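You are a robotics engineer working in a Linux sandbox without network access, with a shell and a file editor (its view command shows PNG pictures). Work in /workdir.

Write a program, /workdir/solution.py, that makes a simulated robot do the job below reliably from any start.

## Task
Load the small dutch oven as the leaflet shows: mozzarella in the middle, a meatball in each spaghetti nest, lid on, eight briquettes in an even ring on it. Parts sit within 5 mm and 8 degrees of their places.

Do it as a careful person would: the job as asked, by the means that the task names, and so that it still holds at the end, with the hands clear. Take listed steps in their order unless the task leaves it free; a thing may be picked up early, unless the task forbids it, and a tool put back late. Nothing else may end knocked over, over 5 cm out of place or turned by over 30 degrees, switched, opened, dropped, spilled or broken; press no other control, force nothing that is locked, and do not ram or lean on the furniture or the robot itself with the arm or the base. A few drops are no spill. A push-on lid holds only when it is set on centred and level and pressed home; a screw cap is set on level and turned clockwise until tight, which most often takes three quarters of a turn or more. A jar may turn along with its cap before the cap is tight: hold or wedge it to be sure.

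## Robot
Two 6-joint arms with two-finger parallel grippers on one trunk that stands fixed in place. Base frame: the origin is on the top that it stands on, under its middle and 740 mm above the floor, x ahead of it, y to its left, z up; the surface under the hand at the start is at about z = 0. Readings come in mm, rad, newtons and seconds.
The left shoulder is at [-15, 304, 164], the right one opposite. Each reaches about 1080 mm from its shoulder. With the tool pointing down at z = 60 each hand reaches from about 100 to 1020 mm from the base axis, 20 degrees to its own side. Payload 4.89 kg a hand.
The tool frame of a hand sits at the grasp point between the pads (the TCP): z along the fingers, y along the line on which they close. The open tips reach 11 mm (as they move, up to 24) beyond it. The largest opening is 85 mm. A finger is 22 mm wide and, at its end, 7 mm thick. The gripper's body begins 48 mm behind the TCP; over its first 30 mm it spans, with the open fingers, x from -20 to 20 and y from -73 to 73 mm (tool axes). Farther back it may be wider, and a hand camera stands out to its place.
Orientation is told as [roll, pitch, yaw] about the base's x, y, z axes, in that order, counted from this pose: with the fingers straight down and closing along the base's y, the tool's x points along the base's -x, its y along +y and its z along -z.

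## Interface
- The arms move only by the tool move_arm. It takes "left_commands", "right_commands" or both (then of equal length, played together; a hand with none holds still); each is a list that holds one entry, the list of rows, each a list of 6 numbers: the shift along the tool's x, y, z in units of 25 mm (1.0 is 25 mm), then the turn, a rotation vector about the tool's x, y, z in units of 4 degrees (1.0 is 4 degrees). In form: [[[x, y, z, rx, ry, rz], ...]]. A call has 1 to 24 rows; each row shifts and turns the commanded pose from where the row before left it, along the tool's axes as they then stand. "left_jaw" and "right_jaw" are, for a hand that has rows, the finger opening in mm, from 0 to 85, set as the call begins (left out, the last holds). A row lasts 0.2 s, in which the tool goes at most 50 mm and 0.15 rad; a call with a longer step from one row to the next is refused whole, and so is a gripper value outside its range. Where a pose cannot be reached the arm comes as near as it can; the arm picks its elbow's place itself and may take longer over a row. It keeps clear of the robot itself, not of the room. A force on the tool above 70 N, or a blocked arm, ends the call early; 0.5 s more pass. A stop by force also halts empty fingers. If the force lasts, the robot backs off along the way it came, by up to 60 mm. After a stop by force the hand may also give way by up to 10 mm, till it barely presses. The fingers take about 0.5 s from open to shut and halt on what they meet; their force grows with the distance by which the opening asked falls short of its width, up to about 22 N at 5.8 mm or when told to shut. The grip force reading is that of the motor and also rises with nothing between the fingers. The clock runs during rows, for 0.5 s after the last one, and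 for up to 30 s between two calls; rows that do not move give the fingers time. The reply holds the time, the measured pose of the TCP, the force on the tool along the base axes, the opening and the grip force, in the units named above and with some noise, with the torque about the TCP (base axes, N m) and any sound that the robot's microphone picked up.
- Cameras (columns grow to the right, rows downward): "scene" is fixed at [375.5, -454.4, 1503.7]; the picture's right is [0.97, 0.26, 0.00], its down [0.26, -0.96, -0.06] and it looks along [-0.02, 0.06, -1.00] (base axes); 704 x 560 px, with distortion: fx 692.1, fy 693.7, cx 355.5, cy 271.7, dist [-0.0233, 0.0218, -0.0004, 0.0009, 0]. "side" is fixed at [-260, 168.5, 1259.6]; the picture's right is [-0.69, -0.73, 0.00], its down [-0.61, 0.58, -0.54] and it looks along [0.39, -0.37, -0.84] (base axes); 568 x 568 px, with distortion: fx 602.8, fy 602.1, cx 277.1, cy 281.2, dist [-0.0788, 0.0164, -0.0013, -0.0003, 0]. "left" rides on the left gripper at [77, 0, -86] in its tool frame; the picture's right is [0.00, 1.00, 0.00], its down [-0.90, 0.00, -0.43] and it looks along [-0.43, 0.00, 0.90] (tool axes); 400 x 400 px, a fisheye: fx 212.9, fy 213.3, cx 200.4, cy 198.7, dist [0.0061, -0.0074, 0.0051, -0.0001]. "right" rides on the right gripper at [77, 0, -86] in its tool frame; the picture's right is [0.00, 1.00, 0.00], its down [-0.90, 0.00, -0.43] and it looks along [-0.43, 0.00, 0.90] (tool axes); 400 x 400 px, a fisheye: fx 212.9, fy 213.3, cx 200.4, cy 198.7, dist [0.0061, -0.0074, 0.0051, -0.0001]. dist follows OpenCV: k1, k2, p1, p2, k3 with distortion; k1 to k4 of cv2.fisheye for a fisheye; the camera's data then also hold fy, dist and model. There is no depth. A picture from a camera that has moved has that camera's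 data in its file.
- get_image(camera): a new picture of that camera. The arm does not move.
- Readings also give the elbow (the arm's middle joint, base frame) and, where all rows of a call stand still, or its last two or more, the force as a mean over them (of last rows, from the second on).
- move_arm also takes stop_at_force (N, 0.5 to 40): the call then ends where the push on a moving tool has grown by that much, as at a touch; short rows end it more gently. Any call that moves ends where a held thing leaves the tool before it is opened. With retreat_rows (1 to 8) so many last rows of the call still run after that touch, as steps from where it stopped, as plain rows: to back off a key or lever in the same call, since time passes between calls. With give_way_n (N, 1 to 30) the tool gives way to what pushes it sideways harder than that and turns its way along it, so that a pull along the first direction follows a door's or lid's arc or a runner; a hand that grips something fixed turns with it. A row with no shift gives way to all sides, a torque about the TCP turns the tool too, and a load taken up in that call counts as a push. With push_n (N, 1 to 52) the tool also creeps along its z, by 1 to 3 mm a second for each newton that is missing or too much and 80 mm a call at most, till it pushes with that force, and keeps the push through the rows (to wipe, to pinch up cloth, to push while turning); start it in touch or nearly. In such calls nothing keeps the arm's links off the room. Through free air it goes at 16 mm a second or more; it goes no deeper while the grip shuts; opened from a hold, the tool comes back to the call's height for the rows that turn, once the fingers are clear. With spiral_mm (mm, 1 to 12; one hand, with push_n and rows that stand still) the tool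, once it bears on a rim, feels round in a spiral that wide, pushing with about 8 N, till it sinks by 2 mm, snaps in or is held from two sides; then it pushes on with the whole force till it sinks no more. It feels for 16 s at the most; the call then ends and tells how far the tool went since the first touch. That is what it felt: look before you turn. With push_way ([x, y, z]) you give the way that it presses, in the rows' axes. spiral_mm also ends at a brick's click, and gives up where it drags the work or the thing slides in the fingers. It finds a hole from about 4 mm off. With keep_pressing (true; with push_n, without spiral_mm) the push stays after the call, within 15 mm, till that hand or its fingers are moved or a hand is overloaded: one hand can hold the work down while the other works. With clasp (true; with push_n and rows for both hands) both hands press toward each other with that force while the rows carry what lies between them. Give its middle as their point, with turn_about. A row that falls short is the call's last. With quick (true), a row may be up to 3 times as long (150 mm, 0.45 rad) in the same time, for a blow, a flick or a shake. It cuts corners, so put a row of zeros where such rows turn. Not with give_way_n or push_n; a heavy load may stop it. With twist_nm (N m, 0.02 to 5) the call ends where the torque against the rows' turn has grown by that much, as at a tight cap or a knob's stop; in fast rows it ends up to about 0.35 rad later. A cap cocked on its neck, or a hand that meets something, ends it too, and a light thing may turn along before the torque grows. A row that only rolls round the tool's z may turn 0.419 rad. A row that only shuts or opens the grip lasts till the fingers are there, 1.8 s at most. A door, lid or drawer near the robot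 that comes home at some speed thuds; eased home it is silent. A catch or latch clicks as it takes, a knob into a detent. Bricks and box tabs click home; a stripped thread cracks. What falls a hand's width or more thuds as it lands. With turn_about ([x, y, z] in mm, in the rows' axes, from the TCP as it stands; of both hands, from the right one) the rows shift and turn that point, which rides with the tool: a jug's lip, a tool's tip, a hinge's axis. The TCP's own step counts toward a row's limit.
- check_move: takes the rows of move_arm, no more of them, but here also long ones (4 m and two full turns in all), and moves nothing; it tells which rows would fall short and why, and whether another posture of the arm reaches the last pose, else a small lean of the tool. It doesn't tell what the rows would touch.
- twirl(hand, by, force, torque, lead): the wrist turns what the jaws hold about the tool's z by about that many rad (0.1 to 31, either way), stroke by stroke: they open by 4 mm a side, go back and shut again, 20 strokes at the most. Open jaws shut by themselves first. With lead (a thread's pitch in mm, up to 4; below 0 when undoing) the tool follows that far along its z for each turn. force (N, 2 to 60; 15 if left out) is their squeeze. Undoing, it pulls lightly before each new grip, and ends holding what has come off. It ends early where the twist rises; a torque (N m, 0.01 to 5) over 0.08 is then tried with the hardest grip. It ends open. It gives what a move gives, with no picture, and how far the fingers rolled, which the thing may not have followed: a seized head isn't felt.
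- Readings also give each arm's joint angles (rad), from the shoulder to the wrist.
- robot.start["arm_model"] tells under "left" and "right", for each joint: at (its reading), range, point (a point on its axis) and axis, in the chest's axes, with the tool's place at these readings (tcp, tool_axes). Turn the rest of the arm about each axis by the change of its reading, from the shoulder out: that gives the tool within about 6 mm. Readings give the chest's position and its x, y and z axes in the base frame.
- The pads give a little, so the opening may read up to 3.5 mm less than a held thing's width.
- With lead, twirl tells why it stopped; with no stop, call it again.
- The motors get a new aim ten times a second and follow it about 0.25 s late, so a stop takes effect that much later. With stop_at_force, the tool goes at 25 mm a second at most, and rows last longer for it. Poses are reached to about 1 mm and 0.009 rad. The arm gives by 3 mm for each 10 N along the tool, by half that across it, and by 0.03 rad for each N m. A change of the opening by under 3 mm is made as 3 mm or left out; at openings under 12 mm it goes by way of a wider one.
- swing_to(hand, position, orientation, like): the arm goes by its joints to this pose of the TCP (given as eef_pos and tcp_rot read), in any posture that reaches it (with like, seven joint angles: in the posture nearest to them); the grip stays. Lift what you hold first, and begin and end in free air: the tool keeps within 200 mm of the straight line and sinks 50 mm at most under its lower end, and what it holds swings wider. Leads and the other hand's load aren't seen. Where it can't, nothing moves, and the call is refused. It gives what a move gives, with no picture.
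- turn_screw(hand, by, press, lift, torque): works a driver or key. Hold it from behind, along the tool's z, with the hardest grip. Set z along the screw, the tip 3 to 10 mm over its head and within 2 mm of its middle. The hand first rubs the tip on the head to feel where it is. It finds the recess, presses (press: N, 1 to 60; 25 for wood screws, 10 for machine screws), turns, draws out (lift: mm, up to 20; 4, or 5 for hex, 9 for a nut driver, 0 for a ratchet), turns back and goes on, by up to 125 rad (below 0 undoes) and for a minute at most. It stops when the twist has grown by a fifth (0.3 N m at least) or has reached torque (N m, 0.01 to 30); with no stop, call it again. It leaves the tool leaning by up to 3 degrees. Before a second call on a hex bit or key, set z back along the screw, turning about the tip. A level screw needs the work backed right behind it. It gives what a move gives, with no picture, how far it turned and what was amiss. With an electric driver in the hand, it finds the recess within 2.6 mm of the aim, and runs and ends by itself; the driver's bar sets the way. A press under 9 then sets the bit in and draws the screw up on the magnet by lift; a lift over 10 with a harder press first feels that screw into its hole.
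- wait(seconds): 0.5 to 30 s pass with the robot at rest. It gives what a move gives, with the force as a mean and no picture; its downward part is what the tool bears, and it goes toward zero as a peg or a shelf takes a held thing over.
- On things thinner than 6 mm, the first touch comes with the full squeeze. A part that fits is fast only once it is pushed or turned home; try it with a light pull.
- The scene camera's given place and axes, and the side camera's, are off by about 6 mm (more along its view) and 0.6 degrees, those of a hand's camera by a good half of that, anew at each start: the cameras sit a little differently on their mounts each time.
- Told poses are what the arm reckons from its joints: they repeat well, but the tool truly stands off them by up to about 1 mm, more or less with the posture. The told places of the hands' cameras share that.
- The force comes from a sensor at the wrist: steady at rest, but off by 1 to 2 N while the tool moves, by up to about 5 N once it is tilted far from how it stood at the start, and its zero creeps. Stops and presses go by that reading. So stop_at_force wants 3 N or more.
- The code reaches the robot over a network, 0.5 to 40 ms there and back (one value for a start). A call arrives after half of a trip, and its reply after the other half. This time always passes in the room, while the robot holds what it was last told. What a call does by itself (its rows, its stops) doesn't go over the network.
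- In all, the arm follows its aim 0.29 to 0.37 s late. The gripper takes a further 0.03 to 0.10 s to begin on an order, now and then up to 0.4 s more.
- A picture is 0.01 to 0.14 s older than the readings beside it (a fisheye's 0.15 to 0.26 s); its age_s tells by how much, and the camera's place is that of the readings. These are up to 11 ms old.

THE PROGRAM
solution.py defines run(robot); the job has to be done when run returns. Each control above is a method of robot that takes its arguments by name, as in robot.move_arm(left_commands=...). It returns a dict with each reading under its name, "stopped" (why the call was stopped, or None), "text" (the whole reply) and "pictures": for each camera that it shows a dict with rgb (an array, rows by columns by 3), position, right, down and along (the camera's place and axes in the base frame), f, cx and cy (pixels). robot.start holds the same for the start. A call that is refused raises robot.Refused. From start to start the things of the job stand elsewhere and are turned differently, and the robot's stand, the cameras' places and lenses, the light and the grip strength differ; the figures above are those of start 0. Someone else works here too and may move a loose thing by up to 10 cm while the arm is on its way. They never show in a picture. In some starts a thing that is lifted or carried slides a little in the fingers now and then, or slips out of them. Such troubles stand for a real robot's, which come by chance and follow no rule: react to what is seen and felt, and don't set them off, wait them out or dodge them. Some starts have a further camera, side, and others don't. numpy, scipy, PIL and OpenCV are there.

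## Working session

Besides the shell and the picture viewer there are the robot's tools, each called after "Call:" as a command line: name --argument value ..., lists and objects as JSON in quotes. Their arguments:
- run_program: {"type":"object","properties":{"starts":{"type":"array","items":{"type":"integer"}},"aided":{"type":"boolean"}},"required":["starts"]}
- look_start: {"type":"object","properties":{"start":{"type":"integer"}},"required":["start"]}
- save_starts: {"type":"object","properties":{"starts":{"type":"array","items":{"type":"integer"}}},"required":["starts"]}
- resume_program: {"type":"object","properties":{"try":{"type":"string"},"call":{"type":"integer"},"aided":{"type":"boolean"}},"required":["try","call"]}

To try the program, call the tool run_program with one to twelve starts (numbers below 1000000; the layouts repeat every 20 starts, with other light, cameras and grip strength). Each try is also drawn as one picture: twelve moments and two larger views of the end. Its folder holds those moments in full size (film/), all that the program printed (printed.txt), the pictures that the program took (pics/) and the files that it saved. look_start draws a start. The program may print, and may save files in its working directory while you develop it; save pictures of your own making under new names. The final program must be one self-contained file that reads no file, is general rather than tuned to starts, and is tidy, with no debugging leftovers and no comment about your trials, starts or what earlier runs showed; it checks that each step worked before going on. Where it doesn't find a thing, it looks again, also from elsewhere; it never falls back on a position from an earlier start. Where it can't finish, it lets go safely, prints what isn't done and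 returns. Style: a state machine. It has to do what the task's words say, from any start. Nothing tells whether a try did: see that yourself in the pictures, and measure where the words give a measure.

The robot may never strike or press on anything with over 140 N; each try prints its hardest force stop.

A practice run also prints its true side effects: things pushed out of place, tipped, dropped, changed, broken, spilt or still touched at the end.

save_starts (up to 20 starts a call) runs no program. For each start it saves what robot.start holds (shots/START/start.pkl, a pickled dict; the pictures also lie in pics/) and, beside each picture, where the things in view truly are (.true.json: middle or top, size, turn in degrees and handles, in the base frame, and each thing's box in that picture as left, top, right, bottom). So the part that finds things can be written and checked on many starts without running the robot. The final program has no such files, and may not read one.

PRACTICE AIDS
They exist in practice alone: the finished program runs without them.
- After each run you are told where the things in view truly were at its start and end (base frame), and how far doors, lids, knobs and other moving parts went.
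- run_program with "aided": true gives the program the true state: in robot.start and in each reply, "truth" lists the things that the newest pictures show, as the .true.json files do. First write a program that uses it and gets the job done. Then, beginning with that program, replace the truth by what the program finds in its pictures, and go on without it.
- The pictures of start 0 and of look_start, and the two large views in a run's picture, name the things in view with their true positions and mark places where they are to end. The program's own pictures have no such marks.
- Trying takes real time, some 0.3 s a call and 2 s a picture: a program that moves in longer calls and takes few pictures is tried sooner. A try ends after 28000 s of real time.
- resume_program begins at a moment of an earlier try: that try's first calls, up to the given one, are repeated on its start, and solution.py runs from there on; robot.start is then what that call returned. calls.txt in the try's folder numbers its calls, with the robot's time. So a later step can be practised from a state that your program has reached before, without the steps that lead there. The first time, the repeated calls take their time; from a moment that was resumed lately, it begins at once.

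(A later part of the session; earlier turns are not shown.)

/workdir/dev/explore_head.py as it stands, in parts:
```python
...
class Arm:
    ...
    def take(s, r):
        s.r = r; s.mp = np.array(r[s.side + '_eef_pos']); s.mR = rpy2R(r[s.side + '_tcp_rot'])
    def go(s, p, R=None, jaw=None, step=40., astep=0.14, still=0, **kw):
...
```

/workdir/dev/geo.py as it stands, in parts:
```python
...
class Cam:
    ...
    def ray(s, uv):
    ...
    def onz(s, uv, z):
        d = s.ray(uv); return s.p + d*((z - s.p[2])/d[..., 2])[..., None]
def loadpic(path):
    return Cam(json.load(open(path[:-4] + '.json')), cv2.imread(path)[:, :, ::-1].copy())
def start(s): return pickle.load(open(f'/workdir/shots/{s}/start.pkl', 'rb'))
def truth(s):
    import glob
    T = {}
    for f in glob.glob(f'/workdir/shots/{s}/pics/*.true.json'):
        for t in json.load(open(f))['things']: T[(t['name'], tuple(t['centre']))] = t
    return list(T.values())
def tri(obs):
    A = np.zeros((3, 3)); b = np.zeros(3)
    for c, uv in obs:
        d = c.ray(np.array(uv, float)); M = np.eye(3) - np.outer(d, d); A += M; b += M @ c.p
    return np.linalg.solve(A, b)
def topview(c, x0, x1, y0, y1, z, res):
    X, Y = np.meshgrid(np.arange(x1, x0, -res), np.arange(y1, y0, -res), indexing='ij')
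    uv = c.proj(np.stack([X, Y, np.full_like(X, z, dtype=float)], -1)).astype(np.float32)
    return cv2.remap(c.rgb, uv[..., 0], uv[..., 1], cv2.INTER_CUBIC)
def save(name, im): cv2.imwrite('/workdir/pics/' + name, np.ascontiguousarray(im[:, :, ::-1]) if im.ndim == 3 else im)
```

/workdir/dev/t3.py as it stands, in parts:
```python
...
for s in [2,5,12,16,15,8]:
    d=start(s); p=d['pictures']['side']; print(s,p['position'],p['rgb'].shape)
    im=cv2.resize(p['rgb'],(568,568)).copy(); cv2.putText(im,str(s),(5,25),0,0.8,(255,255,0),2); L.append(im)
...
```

View /workdir/pics/a.png

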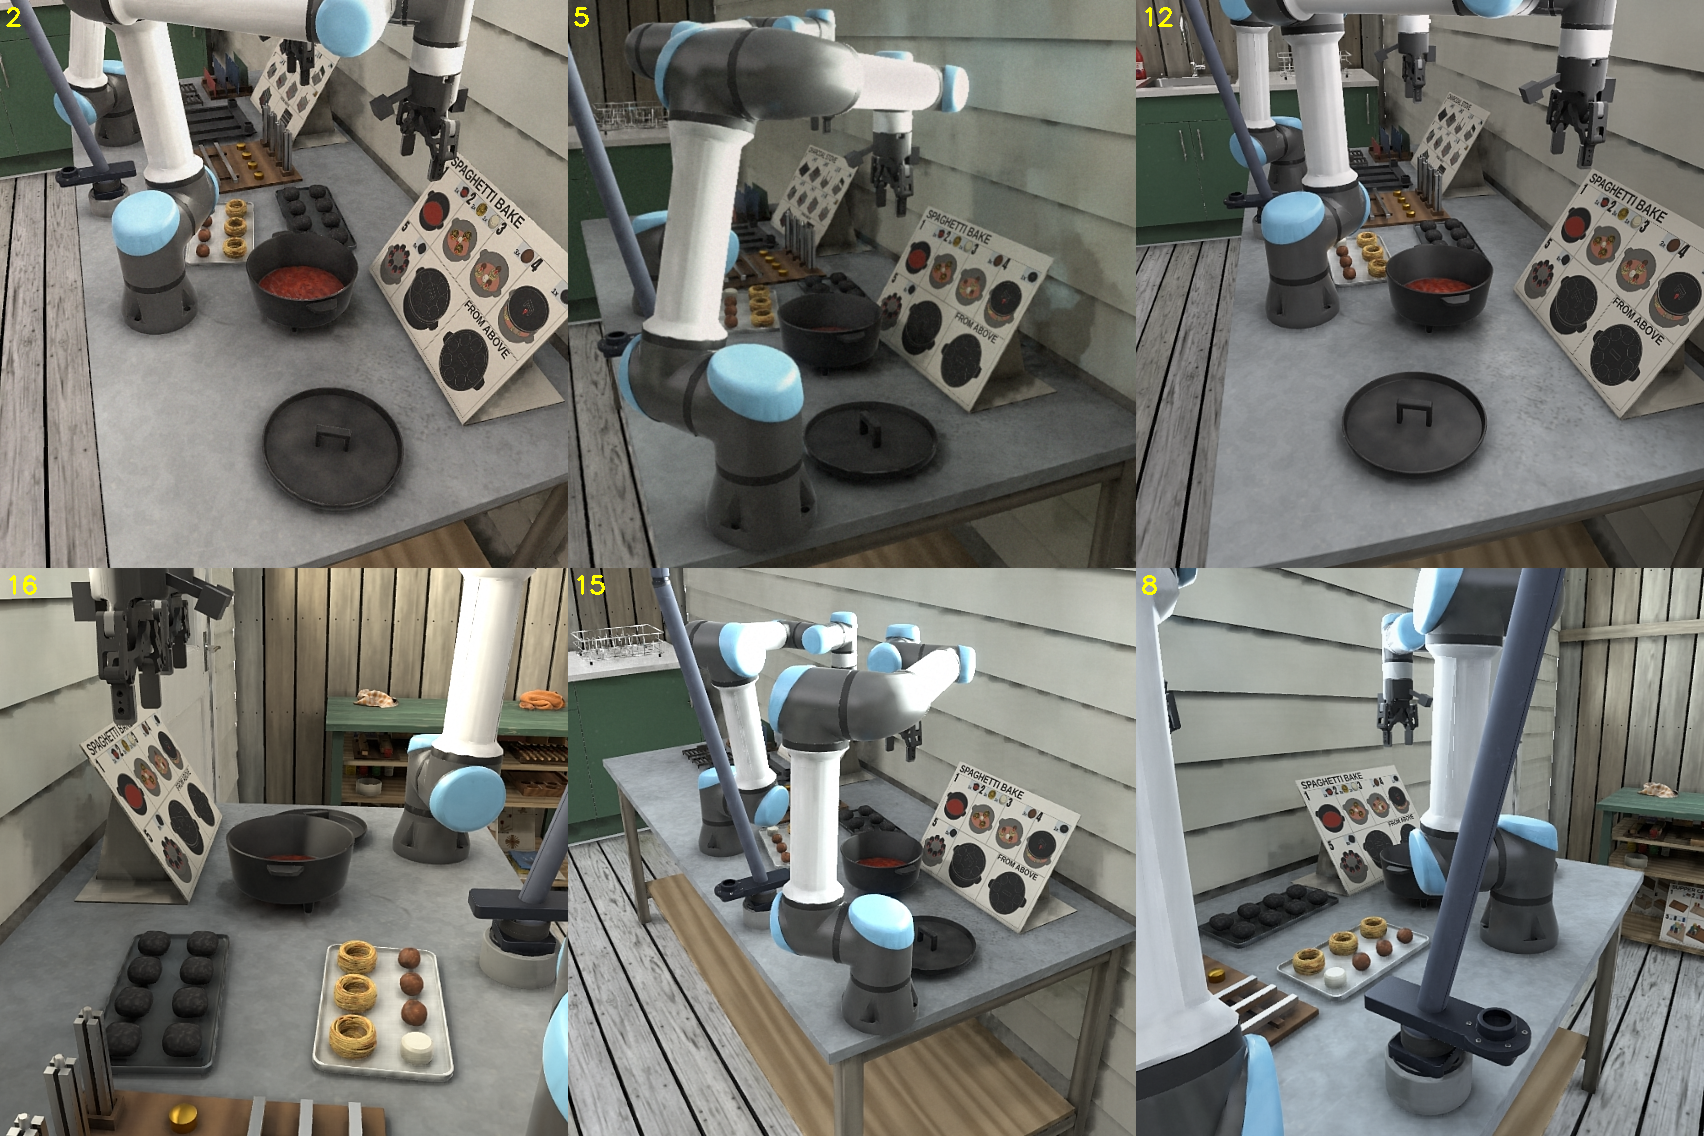

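```bash
cd /workdir/dev; cat > t4.py <<'EOF'
from geo import *
S={s:Cam(start(s)['pictures']['side']) for s in [2,5,12,16,15,8]}
c=S[16]; b=c.onz(np.array([100,555.]),12); print('post foot',b)
for z in (80,100,120,140): print(z,c.onz(np.array([90,444.]),z))
print('bracket tip',tri([(S[16],(473,890-568)),(S[8],(1370-1136,1000-568))]), tri([(S[2],(135,166)),(S[8],(1375-1136,992-568)),(S[16],(475,892-568))]))
print('pole foot',tri([(S[2],(101,167)),(S[8],(1437-1136,1003-568)),(S[16],(537,897-568))]))
for s,uv in [(2,(40,0)),(8,(1547-1136,0)),(15,(662-568,0)),(12,(1150-1136,0))]:
    c=S[s]; d=c.ray(np.array(uv,float)); print('pole',s,c.p+d*(-c.p[1]/d[1]))
c=S[16]; print('leaflet',c.onz(np.array([190,905-568.]),0),c.onz(np.array([222,815-568.]),0))
for s in (0,7,13):
  for side in ('left','right'):
    m=start(s)['arm_model'][side]; P=np.array(m['point']); A=np.array(m['axis'])
    n=np.linalg.norm
    print(side,P[0],[round(n(P[i+1]-P[i]),1) for i in range(6)],round(n(m['tcp']-P[6]),1),'lat',((P-P[0])@A[1]).round(1), np.round(np.array(m['tcp'])+start(s)['chest position']-start(s)[side+'_eef_pos'],1))
# leaflet corners relative to the briquettes, from the hand cameras
ims=[]
for s in range(20):
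    d=start(s); b=np.mean([t['centre'] for t in truth(s) if 'briq' in t['name']],0)
    c=Cam(d['pictures']['scene'])
    y0={0:-400,1:-250,2:-500,3:-400,4:-100,5:0,6:-500,7:-300,8:-500,9:-250,10:0,11:-350,12:-500,13:-100,14:-500,15:0,16:-200,17:-500,18:-100,19:-100}[s]
    im=topview(c,50,750,y0-500,y0+700,0,3.).copy(); cv2.putText(im,str(s),(5,25),0,0.8,(255,255,0),2); ims.append(im)
save('a.png',np.vstack([np.hstack(ims[i:i+4]) for i in range(0,20,4)]))
EOF
python3 t4.py
```

```text
post foot [469.00023757 320.22677614  12.        ]
80 [498.47080975 242.13424134  80.        ]
100 [486.48974743 267.40050237 100.        ]
120 [474.50868512 292.66676339 120.        ]
140 [462.52762281 317.93302441 140.        ]
bracket tip [ 71.85673541   9.47201216 106.36166461] [ 69.95731607  -0.47065864 104.20326686]
pole foot [ -9.98875765  -0.4463545  110.92518708]
pole 2 [-62.91022527   0.         491.92598734]
pole 8 [-101.9233162     0.          515.63694585]
pole 15 [-153.62809848    0.          792.38516654]
pole 12 [-196.13480084    0.          574.66327657]
leaflet [ 485.09759704 -148.50179771    0.        ] [ 508.14061337 -591.98838718    0.        ]
left [ 60. 420.   0.] [np.float64(138.0), np.float64(0.0), np.float64(444.8), np.float64(391.9), np.float64(127.0), np.float64(141.4)] 142.0 lat [   0. -138. -138.   -7.   -7. -134. -134.] [ 0.1 -0.3 -0.1]
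right [  60. -420.    0.] [np.float64(138.1), np.float64(0.0), np.float64(444.8), np.float64(392.0), np.float64(127.0), np.float64(141.5)] 142.0 lat [  0.  138.1 138.1   7.    7.  134.  134. ] [-0.2 -0.1 -0.1]
left [ 60. 420.   0.] [np.float64(138.0), np.float64(0.0), np.float64(444.8), np.float64(392.0), np.float64(127.0), np.float64(141.4)] 142.0 lat [   0.  -138.  -138.    -7.    -7.  -134.  -134.1] [-0.1 -0.2  0. ]
right [  60. -420.    0.] [np.float64(138.0), np.float64(0.0), np.float64(444.8), np.float64(392.0), np.float64(127.0), np.float64(141.4)] 142.1 lat [  0.  138.  138.    7.    7.  134.  134.1] [-0.2 -0.4 -0.2]
left [ 60. 420.   0.] [np.float64(138.0), np.float64(0.0), np.float64(444.8), np.float64(391.9), np.float64(127.0), np.float64(141.4)] 142.0 lat [   0. -138. -138.   -7.   -7. -134. -134.] [-0.1  0.3  0.1]
right [  60. -420.    0.] [np.float64(138.0), np.float64(0.0), np.float64(444.8), np.float64(392.0), np.float64(127.0), np.float64(141.4)] 142.0 lat [  0.  138.  138.    7.    7.  134.  133.9] [-0.1  0.2 -0.1]
```

View /workdir/pics/a.png

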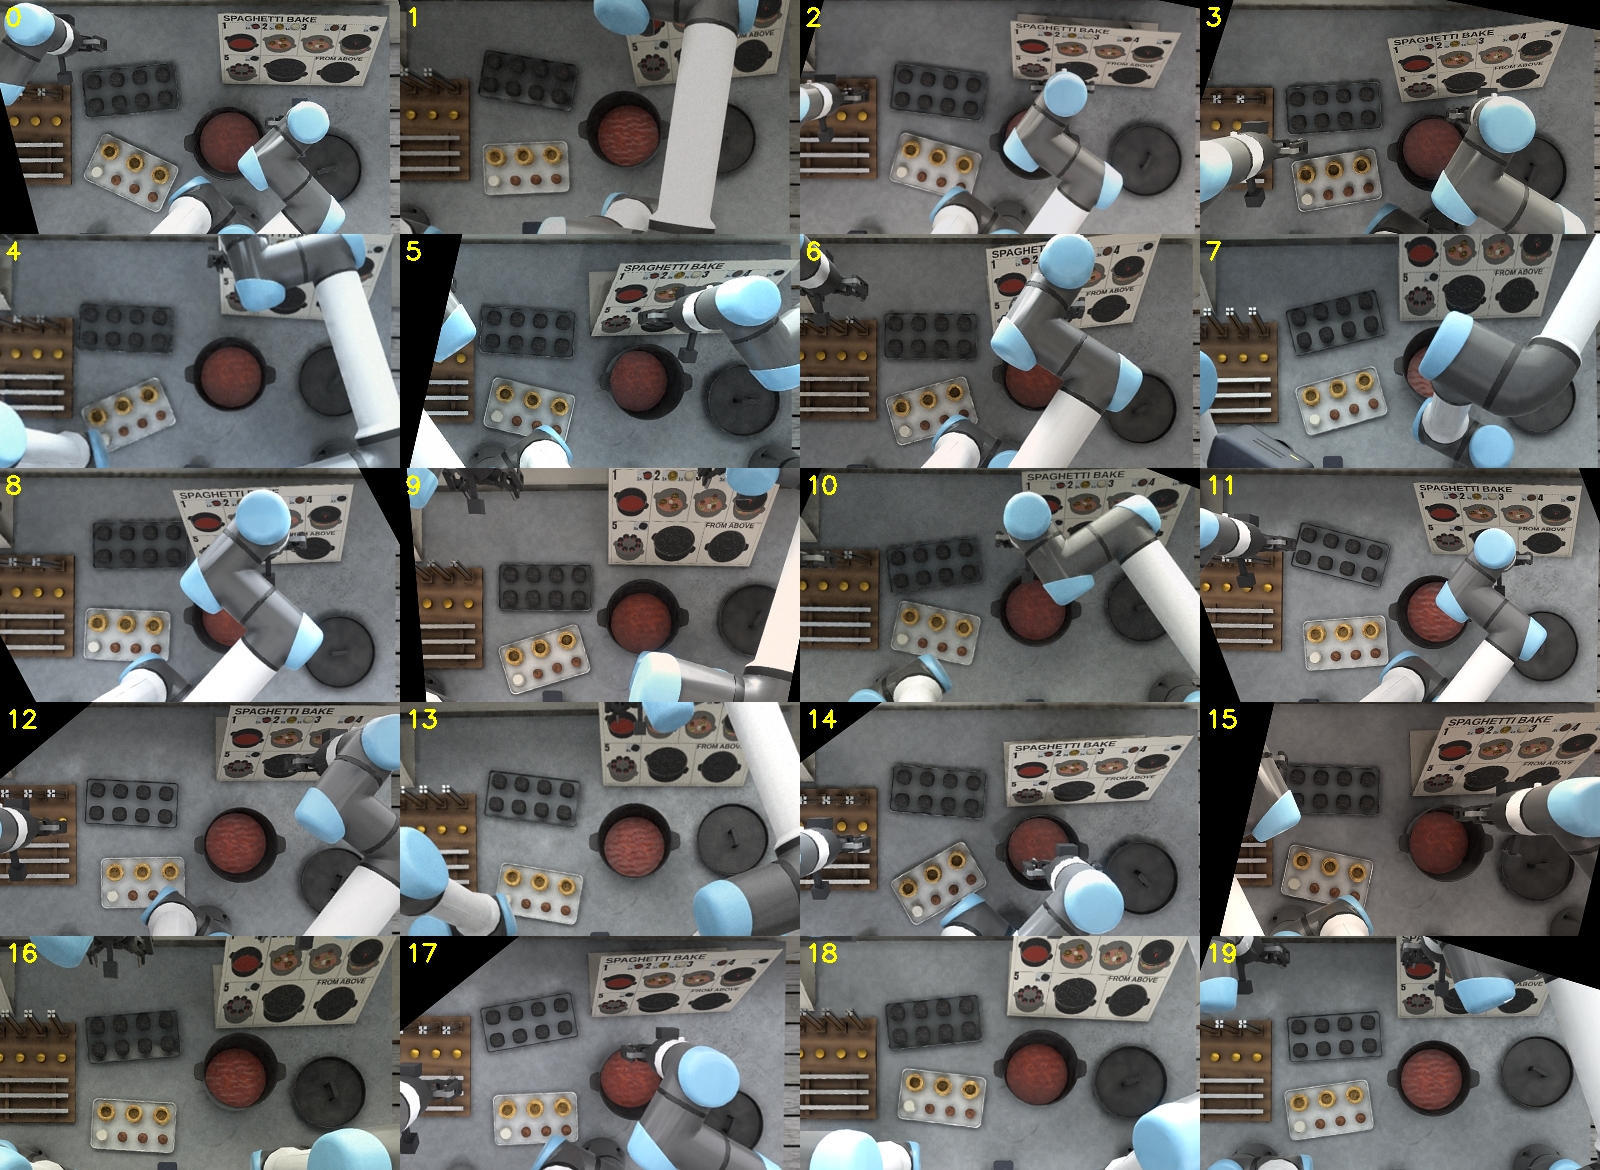

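```bash
cd /workdir/dev
cat > p_head.py <<'EOF'
import math

import cv2
import numpy as np
from scipy import ndimage
from scipy.optimize import least_squares
from scipy.spatial.transform import Rotation

DEG = math.pi / 180
TOOL_DOWN = np.diag([-1.0, 1.0, -1.0])


def wrap(angle, period=2 * math.pi):
    return (angle + period / 2) % period - period / 2


def heading(angle):
    """Level unit vector(s) at an angle about the base's z."""
    return np.stack([np.cos(angle), np.sin(angle), np.zeros_like(angle, float)], -1)


def length(vectors):
    return np.linalg.norm(vectors, axis=-1)


def tool_axes(poses):
    """Tool axes, as columns, of poses [x, y, z, yaw, lean]; the jaws always close level."""
    poses = np.asarray(poses, float)
    ahead, lean = heading(poses[..., 3]), poses[..., 4, None]
    up = np.array([0.0, 0.0, 1.0])
    return np.stack([up * np.sin(lean) - ahead * np.cos(lean),
                     heading(poses[..., 3] + math.pi / 2),
                     -up * np.cos(lean) - ahead * np.sin(lean)], -1)

EOF
cat > p_arm.py <<'EOF'

# ---------------------------------------------------------------- arms

UPPER_ARM, FOREARM, WRIST_SIDE, WRIST_LINK, WRIST_TO_TCP = 425.0, 392.0, 134.0, 100.0, 242.0


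def hand_balls(opening):
    """Balls [x, y, z, radius] in tool axes that cover the gripper and its camera."""
    half = opening / 2
    balls = [[0, 0, -z, 42] for z in (92, 120, 150, 180, 210, 242, 268)]
    balls += [[80, 0, -92, 21], [86, 0, -106, 24], [60, 0, -125, 18]]
    for side in (-1, 1):
        balls += [[0, side * 18, -68, 24], [0, side * (36 + half * 0.38), -66, 22],
                  [0, side * (half + 15), -40, 17], [0, side * (half + 7), -18, 12]]
    return np.array(balls, float)


class Chain:
    """Inverse kinematics of one arm and the balls that cover its links."""

    def __init__(self, shoulder):
        self.shoulder = np.asarray(shoulder, float)
        self.sign = 1.0 if shoulder[1] < 0 else -1.0

    def to_polar(self, poses):
        """[swivel, reach and height of the wrist, yaw against the swivel, lean]."""
        poses = np.asarray(poses, float)
        wrist = poses[..., :3] - WRIST_TO_TCP * tool_axes(poses)[..., 2] - self.shoulder
        reach = np.sqrt(np.maximum(length(wrist[..., :2]) ** 2 - WRIST_SIDE ** 2, 1.0))
        swivel = wrap(np.arctan2(wrist[..., 1], wrist[..., 0])
                      - self.sign * np.arctan2(WRIST_SIDE, reach))
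        return np.stack([swivel, reach, wrist[..., 2], wrap(poses[..., 3] - swivel),
                         poses[..., 4]], -1)

    def from_polar(self, polar):
        swivel = polar[..., 0]
        wrist = (self.shoulder + heading(swivel) * polar[..., 1, None]
                 + heading(swivel + self.sign * math.pi / 2) * WRIST_SIDE)
        wrist[..., 2] += polar[..., 2]
        poses = np.concatenate([wrist, (swivel + polar[..., 3])[..., None], polar[..., 4:]], -1)
        poses[..., :3] += WRIST_TO_TCP * tool_axes(poses)[..., 2]
        return poses

    def posture(self, poses, opening):
        """Balls of the arm's parts, last joint's angle and feasibility for each pose."""
        axes, polar = tool_axes(poses), self.to_polar(poses)
        out, side = heading(polar[:, 0]), heading(polar[:, 0] + self.sign * math.pi / 2)
        up = np.array([0.0, 0.0, 1.0])
        wrist = poses[:, :3] - WRIST_TO_TCP * axes[..., 2]
        link = self.sign * np.cross(axes[..., 2], side)
        spread = length(link)
        link = link / np.maximum(spread, 1e-6)[:, None]
        fore_end = wrist - WRIST_LINK * link - WRIST_SIDE * side
        far, high = np.sum((fore_end - self.shoulder) * out, -1), fore_end[:, 2] - self.shoulder[2]
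        span = np.hypot(far, high)
        inner = (UPPER_ARM ** 2 + span ** 2 - FOREARM ** 2) / (2 * UPPER_ARM * span)
        lift = np.arctan2(far, high) - np.arccos(np.clip(inner, -1, 1))
        elbow = self.shoulder + UPPER_ARM * (out * np.sin(lift)[:, None] + up * np.cos(lift)[:, None])
        roll = np.arctan2(np.sum(axes[..., 2] * np.cross(-link, axes[..., 0]), -1),
                          np.sum(-link * axes[..., 0], -1))
        fore = fore_end - elbow
        bend = wrap(np.arctan2(np.sum(fore * out, -1), fore[:, 2])
                    + np.arctan2(link[:, 2], np.sum(link * out, -1)) - 1.8) + 1.8
        feasible = ((span > 150) & (span < 795) & (polar[:, 1] > 110) & (lift > -1.5) & (spread > 0.3)
                    & (abs(polar[:, 0]) < 2.8) & (abs(roll) < 2.95) & (abs(bend - 1.8) < 2.8))

        def rod(start, end, radius, count):
            share = np.linspace(0, 1, count)[:, None]
            centres = start[:, None] + (end - start)[:, None] * share
            return np.concatenate([centres, np.full((len(poses), count, 1), radius)], -1)

        top = np.broadcast_to(self.shoulder, elbow.shape)
        hand = hand_balls(opening)
        hand = np.concatenate([poses[:, None, :3] + np.einsum("nij,kj->nki", axes, hand[:, :3]),
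                               np.broadcast_to(hand[:, 3:], (len(poses), len(hand), 1))], -1)
        parts = {
            "column": rod(top - 160 * up, top, 66, 5),
            "drum": rod(top + 38 * side, top + 158 * side, 60, 5),
            "upper": np.concatenate([rod(top + 138 * side, elbow + 138 * side, 52, 11)[:, 1:],
                                     rod(elbow + 20 * side, elbow + 152 * side, 60, 4)], 1),
            "fore": rod(elbow + 7 * side, fore_end + 7 * side, 42, 11),
            "wrist": np.concatenate([rod(fore_end - 10 * side, fore_end + 127 * side, 42, 5),
                                     rod(wrist - 125 * link, wrist, 42, 4)], 1),
            "hand": hand}
        return parts, roll, feasible


def gap_between(balls, others):
    """Smallest gap, for each pose, between two sets of balls."""
    apart = length(balls[:, :, None, :3] - others[:, None, :, :3])
    return (apart - balls[:, :, None, 3] - others[:, None, :, 3]).min((1, 2))


def own_gap(parts):
    """Smallest gap between parts of one arm that can meet."""
    root = np.concatenate([parts["column"], parts["drum"], parts["upper"]], 1)
    end = np.concatenate([parts["wrist"], parts["hand"]], 1)
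    low_hand = np.delete(parts["hand"], [4, 5, 6], 1)
    return np.minimum(gap_between(end, root), gap_between(low_hand, parts["fore"]))

EOF
cat > p_dbg.py <<'EOF'

class Mover:
    def __init__(s, robot, side):
        s.robot, s.side = robot, side
        s.chain = Chain([60, -420 if side == 'right' else 420, 164.]); s.take(robot.start); s.p, s.R = s.mp.copy(), s.mR.copy()
    def take(s, r):
        s.r = r; s.mp = np.array(r[s.side + '_eef_pos']); s.mR = Rotation.from_euler('xyz', r[s.side + '_tcp_rot']).as_matrix() @ TOOL_DOWN
    def pose(s):
        return np.r_[s.p, math.atan2(-s.R[0, 1], s.R[1, 1]), math.atan2(s.R[2, 0], -s.R[2, 2])]
    def rows(s, poses):
        p, R, rows = s.p, s.R, []
        for q, A in zip(poses, tool_axes(poses)):
            rows.append([float(v) for v in np.r_[R.T @ (q[:3] - p) / 25, Rotation.from_matrix(R.T @ A).as_rotvec() / (4 * DEG)]]); p, R = q[:3], A
        return rows, p, R
    def play(s, poses, jaw=None, quiet=False, **kw):
        rows, p, R = s.rows(poses)
        for i in range(0, len(rows), 24):
            a = {s.side + '_commands': [rows[i:i+24]]}
            if jaw is not None: a[s.side + '_jaw'] = float(jaw)
            r = s.robot.move_arm(**a, **kw); s.take(r)
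            if r['stopped']: break
        s.p, s.R = p.copy(), R
        if not quiet or r['stopped']: print('go', p.round(1), (s.pose()[3:] / DEG).round(), 'err', (s.mp - p).round(1), (Rotation.from_matrix(s.mR @ R.T).as_rotvec() / DEG).round(2), 'F', r[s.side + '_contact_force'], 'w', r[s.side + '_gripper_width'], r[s.side + '_grasp_force'], 't', r['time_s'], r['stopped'] or '')
        if r['stopped']: s.p, s.R = s.mp.copy(), s.mR.copy()
        return r
    def sweep(s, x, y, z, yaw=0, lean=0, still=1, step=40, **kw):
        a, b = s.chain.to_polar(s.pose()), s.chain.to_polar(np.array([x, y, z, yaw * DEG, lean * DEG]))
        for n in range(1, 200):
            P = s.chain.from_polar(a + (b - a) * np.linspace(0, 1, n + 1)[:, None]); d = np.diff(P, axis=0)
            if length(d[:, :3]).max() < step and length(d[:, 3:]).max() < 0.13 and abs(b[0] - a[0]) / n < 0.1: break
        return s.play(np.vstack([P[1:]] + [P[-1:]] * still), **kw)
    def line(s, x, y, z, step=30, still=1, **kw):
        a = s.pose(); b = np.r_[x, y, z, a[3:]]; n = int(max(1, np.ceil(length(b - a) / step)))
        P = a + (b - a) * np.linspace(0, 1, n + 1)[:, None]
        return s.play(np.vstack([P[1:]] + [P[-1:]] * still), **kw)
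    def grip(s, jaw, still=3): return s.play(np.array([s.pose()] * still), jaw=jaw)
    def pic(s, tag='', cam=None):
        r = s.robot.get_image(camera=cam or s.side); print('pic', tag, r['taken']); return r
EOF
cat > x1.py <<'EOF'

def run(robot):
    a = Mover(robot, 'right'); T = robot.start['truth']
    pot = np.array([323., -100.])
    def look(c, h, yaw, lean=0):
        P = np.array([0, 0, 0, yaw * DEG, lean * DEG]); t = np.r_[c, h] - tool_axes(P) @ [77, 0, -86]
        a.sweep(*t, yaw, lean, still=2); a.pic()
        parts, roll, ok = a.chain.posture(a.pose()[None], 85)
        print('   model', roll.round(3), ok, own_gap(parts).round(), a.r['right_joint angles'], parts['fore'][0, 0, :3].round(), a.r['right_elbow'])
    look(pot, 330, 0); look(pot, 300, -90); look(pot, 300, -140, 25); look(pot + [-60, 0], 260, 0, 0); look(pot, 300, 0, 25); look(pot, 300, 90, 25); look(pot, 420, 140, 0)
    look(pot + [0, -150], 300, 90, 0); look(pot + [0, 150], 300, -90, 10); look(pot + [-150, 0], 300, 0, 10)
    for n in ('nest', 'briq'):
        c = np.mean([t['centre'] for t in T if n in t['name']], 0)[:2]
        look(c, 350, 0, 25); look(c, 220, 0, 25); look(c + [-30, 40], 160, 0, 10); look(c + [-30, -40], 160, 0, 0); look(c, 250, 90, 0)
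    c = np.array([t['centre'] for t in T if 'lid' in t['name']][0][:2], float)
    look(pot, 330, 0); look(c, 300, 0, 25); look(c, 200, 0, 25); look(c + [-60, 0], 200, 0, 0); look(c + [0, 80], 200, -90, 0); look(c + [0, -80], 200, 90, 0)
    a.sweep(400, -300, 300)
EOF
cat p_head.py p_arm.py p_dbg.py x1.py > ../solution.py
```

```text
(no output)
```

Call:
run_program --starts '[13]' --aided true

```text
start 13: the program ran to its end; ended at 67 s after 55 calls; force stops 0; side effects: none; picture: runs/004_start13/film.png
truly, at the start (base frame, mm): small oven lid middle [347.0, -392.0, 26.0], turned 15.0 degrees; mozzarella piece middle [175.0, 284.0, 15.0], turned 80.0 degrees; spaghetti nest middle [243.0, 263.0, 17.0], turned -100.0 degrees; frozen meatball middle [164.0, 225.0, 18.0], turned -100.0 degrees; spaghetti nest middle [228.0, 183.0, 17.0], turned -30.0 degrees; frozen meatball middle [154.0, 166.0, 18.0], turned 0.0 degrees; spaghetti nest middle [213.0, 102.0, 17.0], turned 40.0 degrees; frozen meatball middle [143.0, 107.0, 18.0], turned 100.0 degrees; quick-light briquette middle [463.0, 310.0, 17.0], turned -97.0 degrees; quick-light briquette middle [454.0, 242.0, 17.0], turned -93.0 degrees; quick-light briquette middle [444.0, 175.0, 17.0], turned -100.0 degrees; quick-light briquette middle [434.0, 108.0, 17.0], turned -103.0 degrees; quick-light briquette middle [531.0, 300.0, 17.0], turned -105.0 degrees; quick-light briquette middle [521.0, 233.0, 17.0], turned -104.0 degrees; quick-light briquette middle [511.0, 166.0, 17.0], turned -99.0 degrees; quick-light briquette middle [502.0, 98.0, 17.0], turned -105.0 degrees
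truly, at the end (base frame, mm): small oven lid middle [347.0, -392.0, 26.0], turned 15.0 degrees; mozzarella piece middle [175.0, 284.0, 15.0], turned 80.0 degrees; spaghetti nest middle [243.0, 263.0, 17.0], turned -100.0 degrees; frozen meatball middle [164.0, 225.0, 18.0], turned -100.0 degrees; spaghetti nest middle [228.0, 183.0, 17.0], turned -30.0 degrees; frozen meatball middle [154.0, 166.0, 18.0], turned 0.0 degrees; spaghetti nest middle [213.0, 102.0, 17.0], turned 40.0 degrees; frozen meatball middle [143.0, 107.0, 18.0], turned 100.0 degrees; quick-light briquette middle [463.0, 310.0, 17.0], turned -97.0 degrees; quick-light briquette middle [454.0, 242.0, 17.0], turned -93.0 degrees; quick-light briquette middle [444.0, 175.0, 17.0], turned -100.0 degrees; quick-light briquette middle [434.0, 108.0, 17.0], turned -103.0 degrees; quick-light briquette middle [531.0, 300.0, 17.0], turned -105.0 degrees; quick-light briquette middle [521.0, 233.0, 17.0], turned -104.0 degrees; quick-light briquette middle [511.0, 166.0, 17.0], turned -99.0 degrees; quick-light briquette middle [502.0, 99.0, 17.0], turned -108.0 degrees
ue] [101.] [0.457, 0.475, 0.0, 1.691, 1.916, 1.21, 0.946] [ 323. -198.  414.] [231.0, -328.0, 541.8]
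go [513.4 244.   61.9] [-0. 10.] err [ -27.9 -181.9  -25. ] [  1.18  -0.65 -30.65] F [0.6, -0.5, 12.4] w 84.7 0.1 t 51.2 
pic  
   model [0.76] [ True] [95.] [0.576, 0.56, 0.0, 1.681, 2.183, 1.41, 1.103] [ 300. -178.  418.] [245.0, -291.1, 524.0]
go [529.5 164.   74. ] [-0.  0.] err [ -70.4 -180.7  -30.8] [ -0.4    0.53 -30.08] F [8.0, 2.9, -0.2] w 84.7 0.0 t 52.9 
pic  
   model [0.714] [ True] [89.] [0.552, 0.407, 0.0, 1.916, 2.313, 1.569, 1.077] [ 269. -230.  482.] [199.1, -325.9, 554.0]
go [482.5 281.  164. ] [90.  0.] err [  -6.7 -173.   -31.5] [ 3.000e-02 -3.100e-01 -3.087e+01] F [-0.3, -0.4, -0.2] w 85.0 0.0 t 56.5 
pic  
   model [-0.707] [ True] [89.] [0.705, 0.496, 0.0, 1.506, 2.004, 1.576, -0.326] [ 261. -174.  446.] [209.1, -283.8, 538.1]
go [ 400. -100.  244.] [-0.  0.] err [-189.1  -77.9  -31.6] [ -0.14  -0.08 -30.6 ] F [-0.1, 0.3, 0.5] w 85.0 0.1 t 60.1 
pic  
   model [0.464] [ True] [89.] [0.527, -0.585, 0.0, 2.318, 1.733, 1.573, 1.059] [  29. -428.  588.] [-146.0, -532.0, 519.0]
go [ 380.4 -392.   189.5] [-0. 25.] err [-202.   128.3    1.2] [ -4.28 -16.64 -30.21] F [0.2, -0.1, 0.0] w 85.0 0.0 t 61.3 
pic  
   model [-0.233] [ True] [84.] [0.031, -0.925, 0.0, 2.44, 1.398, 1.494, 0.559] [   6. -399.  585.] [-280.1, -423.0, 419.8]
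go [ 380.4 -392.    89.5] [-0. 25.] err [-182.2  116.9   25.5] [ -4.5  -16.52 -30.26] F [-0.1, 0.2, 0.7] w 85.0 0.0 t 62.5 
pic  
   model [-0.233] [ True] [84.] [-0.038, -0.857, 0.0, 2.621, 1.639, 1.504, 0.489] [  62. -413.  589.] [-261.4, -400.9, 442.1]
go [ 364. -392.  114.] [-0.  0.] err [-165.8  116.9    1. ] [  2.13   7.83 -30.43] F [-0.1, -0.6, 0.6] w 85.0 0.1 t 63.3 
pic  
   model [-0.363] [ True] [89.] [-0.038, -0.859, 0.0, 2.621, 1.641, 1.504, 0.49] [ -89. -356.  557.] [-261.4, -400.9, 442.1]
go [ 347. -389.  114.] [-90.   0.] err [-150.1  114.9    0.7] [ 6.86  4.74 48.94] F [0.3, 0.0, 0.3] w 85.0 0.0 t 64.3 
pic  
   model [1.196] [ True] [89.] [-0.033, -0.86, 0.0, 2.621, 1.637, 1.503, 0.677] [-112. -345.  545.] [-262.1, -402.0, 440.9]
go [ 347. -395.  114.] [90.  0.] err [-150.   120.     1.5] [  -4.69    8.41 -119.86] F [0.2, 0.1, 0.0] w 85.0 0.0 t 66.1 
pic  
   model [-1.968] [ True] [89.] [-0.038, -0.866, 0.0, 2.621, 1.632, 1.503, 0.483] [-111. -341.  545.] [-263.2, -400.0, 440.0]
go [ 400. -300.  300.] [-0.  0.] err [-191.5    3.9 -150.2] [  0.85   8.22 -48.17] F [0.0, 0.2, 0.3] w 85.0 0.1 t 67.4
```

```bash
cd /workdir/runs/004_start13; grep -v ^pic printed.txt | head -26 | cut -c1-200
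```

```text
go [ 400. -100.  244.] [-0.  0.] err [-0.4 -0.1  0.2] [0. 0. 0.] F [0.5, 0.2, 0.1] w 85.0 0.0 t 2.0 
   model [0.464] [ True] [89.] [0.464, -0.075, 0.0, 1.908, 1.834, 1.571, 0.464] [  29. -428.  588.] [29.2, -428.1, 587.9]
go [ 323. -177.  214.] [-90.   0.] err [ 0.4 -0.1 -0.1] [ 0.17 -0.11  0.1 ] F [0.5, 0.4, -0.1] w 85.0 0.0 t 5.6 
   model [1.933] [ True] [89.] [0.36, -0.349, 0.0, 2.199, 1.852, 1.567, 1.929] [ -78. -465.  564.] [-78.9, -465.1, 562.9]
go [ 297.4 -121.5  189.5] [-140.   25.] err [-0.5 -0.1  0.6] [ 0.06 -0.07  0.08] F [-0.4, 0.6, -0.2] w 85.0 0.1 t 8.3 
   model [2.94] [ True] [93.] [0.475, -0.478, 0.0, 2.508, 2.459, 1.475, 2.936] [-116. -503.  542.] [-117.0, -502.9, 540.9]
go [ 340. -100.  174.] [-0.  0.] err [ 0.2 -0.1  0.2] [-0.11 -0.23 -0.11] F [-0.2, -0.4, 0.0] w 85.0 0.1 t 13.3 
   model [0.531] [ True] [89.] [0.532, -0.119, 0.0, 2.136, 2.021, 1.573, 0.534] [  14. -439.  586.] [13.0, -439.0, 586.0]
go [ 356.4 -100.   189.5] [-0. 25.] err [-0.2  0.1  0.6] [-0.16  0.1  -0.04] F [-0.2, 0.2, -0.1] w 85.0 0.0 t 15.1 
   model [0.376] [ True] [97.] [0.412, 0.084, 0.0, 1.848, 1.525, 1.403, 0.379] [  89. -400.  588.] [90.1, -399.0, 588.1]
go [323.  -66.6 189.5] [90. 25.] err [-0.  -0.1  0.5] [-0.04  0.1  -0.15] F [1.0, -0.9, 0.1] w 85.0 0.0 t 18.7 
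   model [-0.732] [ True] [57.] [0.789, 0.119, 0.0, 1.833, 1.628, 1.871, -0.731] [  90. -380.  586.] [90.1, -379.9, 585.9]
go [264.  -50.5 334. ] [140.   0.] err [-0.5 -0.2 -0.1] [-0.02 -0.21  0.2 ] F [-0.4, 0.0, 0.0] w 85.0 0.1 t 21.3 
   model [-1.7] [ True] [89.] [0.745, -0.22, 0.0, 1.799, 1.581, 1.574, -1.702] [ -12. -477.  579.] [-13.0, -478.0, 578.8]
go [ 323. -173.  214.] [90.  0.] err [-0.6  0.1  0.3] [-0.17  0.11  0.3 ] F [0.4, 0.0, 0.0] w 85.0 0.1 t 23.7 
   model [-1.197] [ True] [89.] [0.375, -0.339, 0.0, 2.19, 1.847, 1.573, -1.201] [ -74. -465.  565.] [-74.0, -465.0, 565.2]
go [323.  -10.9 201.9] [-90.  10.] err [-0.5 -0.3  0.5] [-0.09 -0.11  0.31] F [-0.4, -0.2, 0.2] w 85.0 0.1 t 30.3 
   model [2.226] [ True] [95.] [0.649, -0.065, 0.0, 2.051, 2.091, 1.433, 2.222] [  34. -431.  588.] [34.0, -431.2, 588.0]
go [ 233.9 -100.   201.9] [-0. 10.] err [ 0.3  0.2 -0.3] [-0.34 -0.2   0.17] F [0.3, 0.0, 0.1] w 85.0 0.1 t 34.0 
   model [0.615] [ True] [94.] [0.627, -0.26, 0.0, 2.143, 1.742, 1.475, 0.616] [ -34. -479.  574.] [-32.9, -478.1, 575.0]
go [261.4 182.7 239.5] [-0. 25.] err [-1.  -0.2 -0.2] [-0.26 -0.31  0.23] F [-0.2, -0.3, 0.5] w 85.0 0.0 t 36.8 
   model [0.856] [ True] [104.] [0.908, 0.435, 0.0, 1.297, 1.45, 1.239, 0.857] [ 165. -275.  550.] [165.1, -274.8, 550.0]
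go [261.4 182.7 109.5] [-0. 25.] err [-0.8 -0.3 -0.3] [ 0.1  -0.02  0.24] F [0.0, -0.2, 0.6] w 85.0 0.0 t 38.6 
   model [0.856] [ True] [104.] [0.906, 0.527, 0.0, 1.506, 1.752, 1.232, 0.853] [ 187. -247.  531.] [187.0, -247.0, 531.0]
go [258.9 222.7  61.9] [-0. 10.] err [-1.6 -0.5 -0.3] [-0.   -0.03 -0.11] F [-0.2, -0.4, 0.4] w 85.0 0.0 t 40.2 
   model [1.009] [ True] [96.] [1.018, 0.597, 0.0, 1.527, 2.032, 1.422, 1.012] [ 180. -213.  515.] [179.9, -212.9, 515.2]
```

```bash
cd /workdir/runs/004_start13; grep -v ^pic printed.txt | sed -n 27,36p | cut -c1-200
```

```text
go [275.  142.7  74. ] [-0.  0.] err [-1.  -0.6 -0.8] [ 0.11  0.11 -0.11] F [-0.2, 0.0, 0.0] w 85.0 0.1 t 41.8 
   model [0.981] [ True] [89.] [0.981, 0.421, 0.0, 1.798, 2.218, 1.569, 0.983] [ 151. -271.  552.] [151.1, -272.0, 552.0]
go [228.  259.7 164. ] [90.  0.] err [ 18.8 -40.1 -31.2] [  0.19  -0.17 -30.58] F [0.4, -0.4, 0.2] w 85.0 0.2 t 44.2 
   model [-0.435] [ True] [89.] [1.086, 0.482, 0.0, 1.527, 2.012, 1.573, 0.049] [ 144. -222.  530.] [145.9, -242.8, 541.0]
go [515.9 204.  239.5] [-0. 25.] err [ -50.1 -179.6  -30.4] [  0.08  -0.1  -30.64] F [-0.3, 0.2, -0.1] w 85.0 0.0 t 47.8 
   model [0.633] [False] [101.] [0.457, 0.344, 0.0, 1.515, 1.611, 1.21, 0.946] [ 328. -194.  404.] [184.9, -351.1, 564.0]
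go [515.9 204.  109.5] [-0. 25.] err [ -50.7 -179.5  -30.9] [  0.08  -0.1  -30.64] F [-0.2, 0.4, 0.1] w 85.0 0.1 t 49.6 
   model [0.633] [ True] [101.] [0.457, 0.475, 0.0, 1.691, 1.916, 1.21, 0.946] [ 323. -198.  414.] [231.0, -328.0, 541.8]
go [513.4 244.   61.9] [-0. 10.] err [ -27.9 -181.9  -25. ] [  1.18  -0.65 -30.65] F [0.6, -0.5, 12.4] w 84.7 0.1 t 51.2 
   model [0.76] [ True] [95.] [0.576, 0.56, 0.0, 1.681, 2.183, 1.41, 1.103] [ 300. -178.  418.] [245.0, -291.1, 524.0]
```

```bash
cd /workdir/dev; python3 - <<'EOF'
s=open('p_dbg.py').read()
s=s.replace("            if r['stopped']: break\n","            odd = [l for l in r['text'].split('\\n') if not l.startswith(('time_s', 'left_', 'right_', 'chest', 'left joints', 'right joints'))]\n            if odd: print('   TEXT', odd)\n            if r['stopped'] or 'measured one' in r['text']: break\n")
s=s.replace("if r['stopped']: s.p, s.R","if r['stopped'] or length(s.mp - p) > 8: s.p, s.R")
open('p_dbg.py','w').write(s)
s=open('x1.py').read()
s=s.replace("    pot = np","    b = Mover(robot, 'left'); b.sweep(330, 680, 400, 60)\n    pot = np").replace("; look(c, 250, 90, 0)","; look(c+[0,-60], 250, 90, 0)")
s=s.replace("        parts, roll","        return\n        parts, roll")
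open('x1.py','w').write(s)
EOF
cat p_head.py p_arm.py p_dbg.py x1.py > ../solution.py
```

```text
(no output)
```

Call:
run_program --starts '[13]' --aided true

```text
start 13: the program ran to its end; ended at 84 s after 56 calls; force stops 0; side effects: none; picture: runs/005_start13/film.png
truly, at the start (base frame, mm): small oven lid middle [347.0, -392.0, 26.0], turned 15.0 degrees; mozzarella piece middle [175.0, 284.0, 15.0], turned 80.0 degrees; spaghetti nest middle [243.0, 263.0, 17.0], turned -100.0 degrees; frozen meatball middle [164.0, 225.0, 18.0], turned -100.0 degrees; spaghetti nest middle [228.0, 183.0, 17.0], turned -30.0 degrees; frozen meatball middle [154.0, 166.0, 18.0], turned 0.0 degrees; spaghetti nest middle [213.0, 102.0, 17.0], turned 40.0 degrees; frozen meatball middle [143.0, 107.0, 18.0], turned 100.0 degrees; quick-light briquette middle [463.0, 310.0, 17.0], turned -97.0 degrees; quick-light briquette middle [454.0, 242.0, 17.0], turned -93.0 degrees; quick-light briquette middle [444.0, 175.0, 17.0], turned -100.0 degrees; quick-light briquette middle [434.0, 108.0, 17.0], turned -103.0 degrees; quick-light briquette middle [531.0, 300.0, 17.0], turned -105.0 degrees; quick-light briquette middle [521.0, 233.0, 17.0], turned -104.0 degrees; quick-light briquette middle [511.0, 166.0, 17.0], turned -99.0 degrees; quick-light briquette middle [502.0, 98.0, 17.0], turned -105.0 degrees
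truly, at the end (base frame, mm): small oven lid middle [347.0, -392.0, 26.0], turned 15.0 degrees; mozzarella piece middle [175.0, 284.0, 15.0], turned 80.0 degrees; spaghetti nest middle [243.0, 263.0, 17.0], turned -100.0 degrees; frozen meatball middle [164.0, 225.0, 18.0], turned -100.0 degrees; spaghetti nest middle [228.0, 183.0, 17.0], turned -30.0 degrees; frozen meatball middle [154.0, 166.0, 18.0], turned 0.0 degrees; spaghetti nest middle [213.0, 102.0, 17.0], turned 40.0 degrees; frozen meatball middle [143.0, 107.0, 18.0], turned 100.0 degrees; quick-light briquette middle [463.0, 310.0, 17.0], turned -97.0 degrees; quick-light briquette middle [454.0, 242.0, 17.0], turned -93.0 degrees; quick-light briquette middle [444.0, 175.0, 17.0], turned -100.0 degrees; quick-light briquette middle [434.0, 108.0, 17.0], turned -103.0 degrees; quick-light briquette middle [531.0, 300.0, 17.0], turned -105.0 degrees; quick-light briquette middle [521.0, 233.0, 17.0], turned -104.0 degrees; quick-light briquette middle [511.0, 166.0, 17.0], turned -99.0 degrees; quick-light briquette middle [502.0, 98.0, 17.0], turned -105.0 degrees
 w 85.0 0.1 t 21.9 
pic  
go [264.  -50.5 334. ] [140.   0.] err [-0.7  0.   0.1] [ 0.11 -0.32  0.09] F [0.4, -0.2, 0.1] w 85.0 0.1 t 24.5 
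pic  
go [ 323. -173.  214.] [90.  0.] err [-0.5 -0.7  0. ] [ 0.   -0.17  0.24] F [-0.1, 0.1, -0.3] w 85.0 0.1 t 26.9 
pic  
go [323.  -10.9 201.9] [-90.  10.] err [-0.5  0.5  0.1] [-0.03 -0.11  0.08] F [-0.9, 0.0, 0.2] w 85.0 0.1 t 33.5 
pic  
go [ 233.9 -100.   201.9] [-0. 10.] err [ 0.  -0.  -0.3] [-0.11 -0.2  -0.09] F [0.1, 0.4, 0.2] w 85.0 0.0 t 37.1 
pic  
go [261.4 182.7 239.5] [-0. 25.] err [-1.   0.3 -0.1] [0.05 0.04 0.38] F [0.2, -0.3, 0.0] w 85.0 0.1 t 39.9 
pic  
go [261.4 182.7 109.5] [-0. 25.] err [-0.9 -0.7 -0.4] [0.05 0.04 0.38] F [0.0, -0.6, 0.4] w 85.0 0.0 t 41.8 
pic  
go [258.9 222.7  61.9] [-0. 10.] err [-1.4 -0.8  0.1] [-0.11  0.03  0.02] F [0.2, -0.3, 0.3] w 85.0 0.0 t 43.4 
pic  
go [275.  142.7  74. ] [-0.  0.] err [-0.8 -0.6  0.2] [0.   0.11 0.  ] F [0.2, 0.1, -0.2] w 85.0 0.2 t 45.0 
pic  
go [228.  199.7 164. ] [90.  0.] err [-0.9 -0.2 -1.1] [-0.11  0.11  0.01] F [0.2, -0.9, 0.0] w 85.0 0.0 t 48.6 
pic  
go [515.9 204.  239.5] [-0. 25.] err [-0.6 -0.3 -0.5] [ 0.   -0.08  0.29] F [-0.2, -0.1, 0.3] w 85.0 0.1 t 52.2 
pic  
go [515.9 204.  109.5] [-0. 25.] err [-1.   0.1 -0.7] [ 0.   -0.08  0.29] F [0.3, 0.4, 0.3] w 85.0 0.0 t 54.0 
pic  
go [513.4 244.   61.9] [-0. 10.] err [-0.7 -0.3 -0.2] [ 0.11  0.03 -0.13] F [0.1, -0.4, 0.3] w 85.0 0.1 t 55.6 
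pic  
go [529.5 164.   74. ] [-0.  0.] err [-0.8 -0.3 -0.5] [ 0.17 -0.11 -0.11] F [0.0, 0.0, 0.2] w 85.0 0.0 t 57.2 
pic  
go [482.5 221.  164. ] [90.  0.] err [-1.   0.1 -1.1] [ 0.   -0.17  0.07] F [0.2, -0.3, -0.6] w 85.0 0.1 t 60.9 
pic  
go [ 400. -100.  244.] [-0.  0.] err [-0.5  0.6 -0.4] [-0.11 -0.11 -0.  ] F [0.5, 0.3, 0.2] w 85.0 0.0 t 64.5 
pic  
go [ 380.4 -392.   189.5] [-0. 25.] err [-0.6  0.2 -0.4] [-0.05 -0.19  0.02] F [0.3, 0.5, 0.5] w 85.0 0.1 t 67.1 
pic  
go [ 380.4 -392.    89.5] [-0. 25.] err [ 0.1  0.2 -0.2] [-0.16 -0.19  0.07] F [0.5, -0.2, 0.2] w 85.0 0.0 t 68.7 
pic  
go [ 364. -392.  114.] [-0.  0.] err [-0.3  0.6 -0.9] [-0.11 -0.17 -0.  ] F [0.4, -0.6, -0.6] w 85.0 0.0 t 70.5 
pic  
go [ 347. -389.  114.] [-90.   0.] err [-0.3  0.3 -0.3] [ 0.11 -0.11 -0.01] F [0.6, -0.3, 0.2] w 85.0 0.1 t 74.1 
pic  
go [ 347. -395.  114.] [90.  0.] err [ 0.1  0.9 -0.5] [0.23 0.11 0.01] F [0.4, 0.3, 0.2] w 85.0 0.0 t 80.7 
pic  
go [ 400. -300.  300.] [-0.  0.] err [-0.4  0.1 -0.8] [-0.11 -0.17  0.17] F [-0.4, -0.1, 0.3] w 85.0 0.0 t 84.1
```

```bash
cd /workdir/dev; cat >> geo.py <<'EOF'
def runpics(run, cam='right'):
    import glob
    return sorted(glob.glob(f'/workdir/runs/{run}*/pics/*_{cam}.png'))
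def sheet(ims, cols, name='a.png', fx=1., gamma=0.7):
    h = max(i.shape[0] for i in ims); w = max(i.shape[1] for i in ims)
    ims = [np.pad(i, ((0, h-i.shape[0]), (0, w-i.shape[1]), (0, 0))) for i in ims]
    ims = list(ims) + [np.zeros_like(ims[0])]*(-len(ims) % cols)
    im = np.vstack([np.hstack(ims[i:i+cols]) for i in range(0, len(ims), cols)])
    if fx != 1: im = cv2.resize(im, None, fx=fx, fy=fx, interpolation=cv2.INTER_CUBIC)
    save(name, (255*(im/255.)**gamma).astype(np.uint8))
EOF
python3 -c "
from geo import *
F=runpics('005'); print([f[-13:-10] for f in F])
sheet([loadpic(f).rgb[:260] for f in F[12:24]],4,fx=1.2)
"
```

```text
['000', '004', '006', '009', '012', '014', '017', '019', '022', '026', '028', '031', '033', '035', '038', '040', '043', '045', '047', '050', '052', '055', '057', '059', '062', '064', '068']
```

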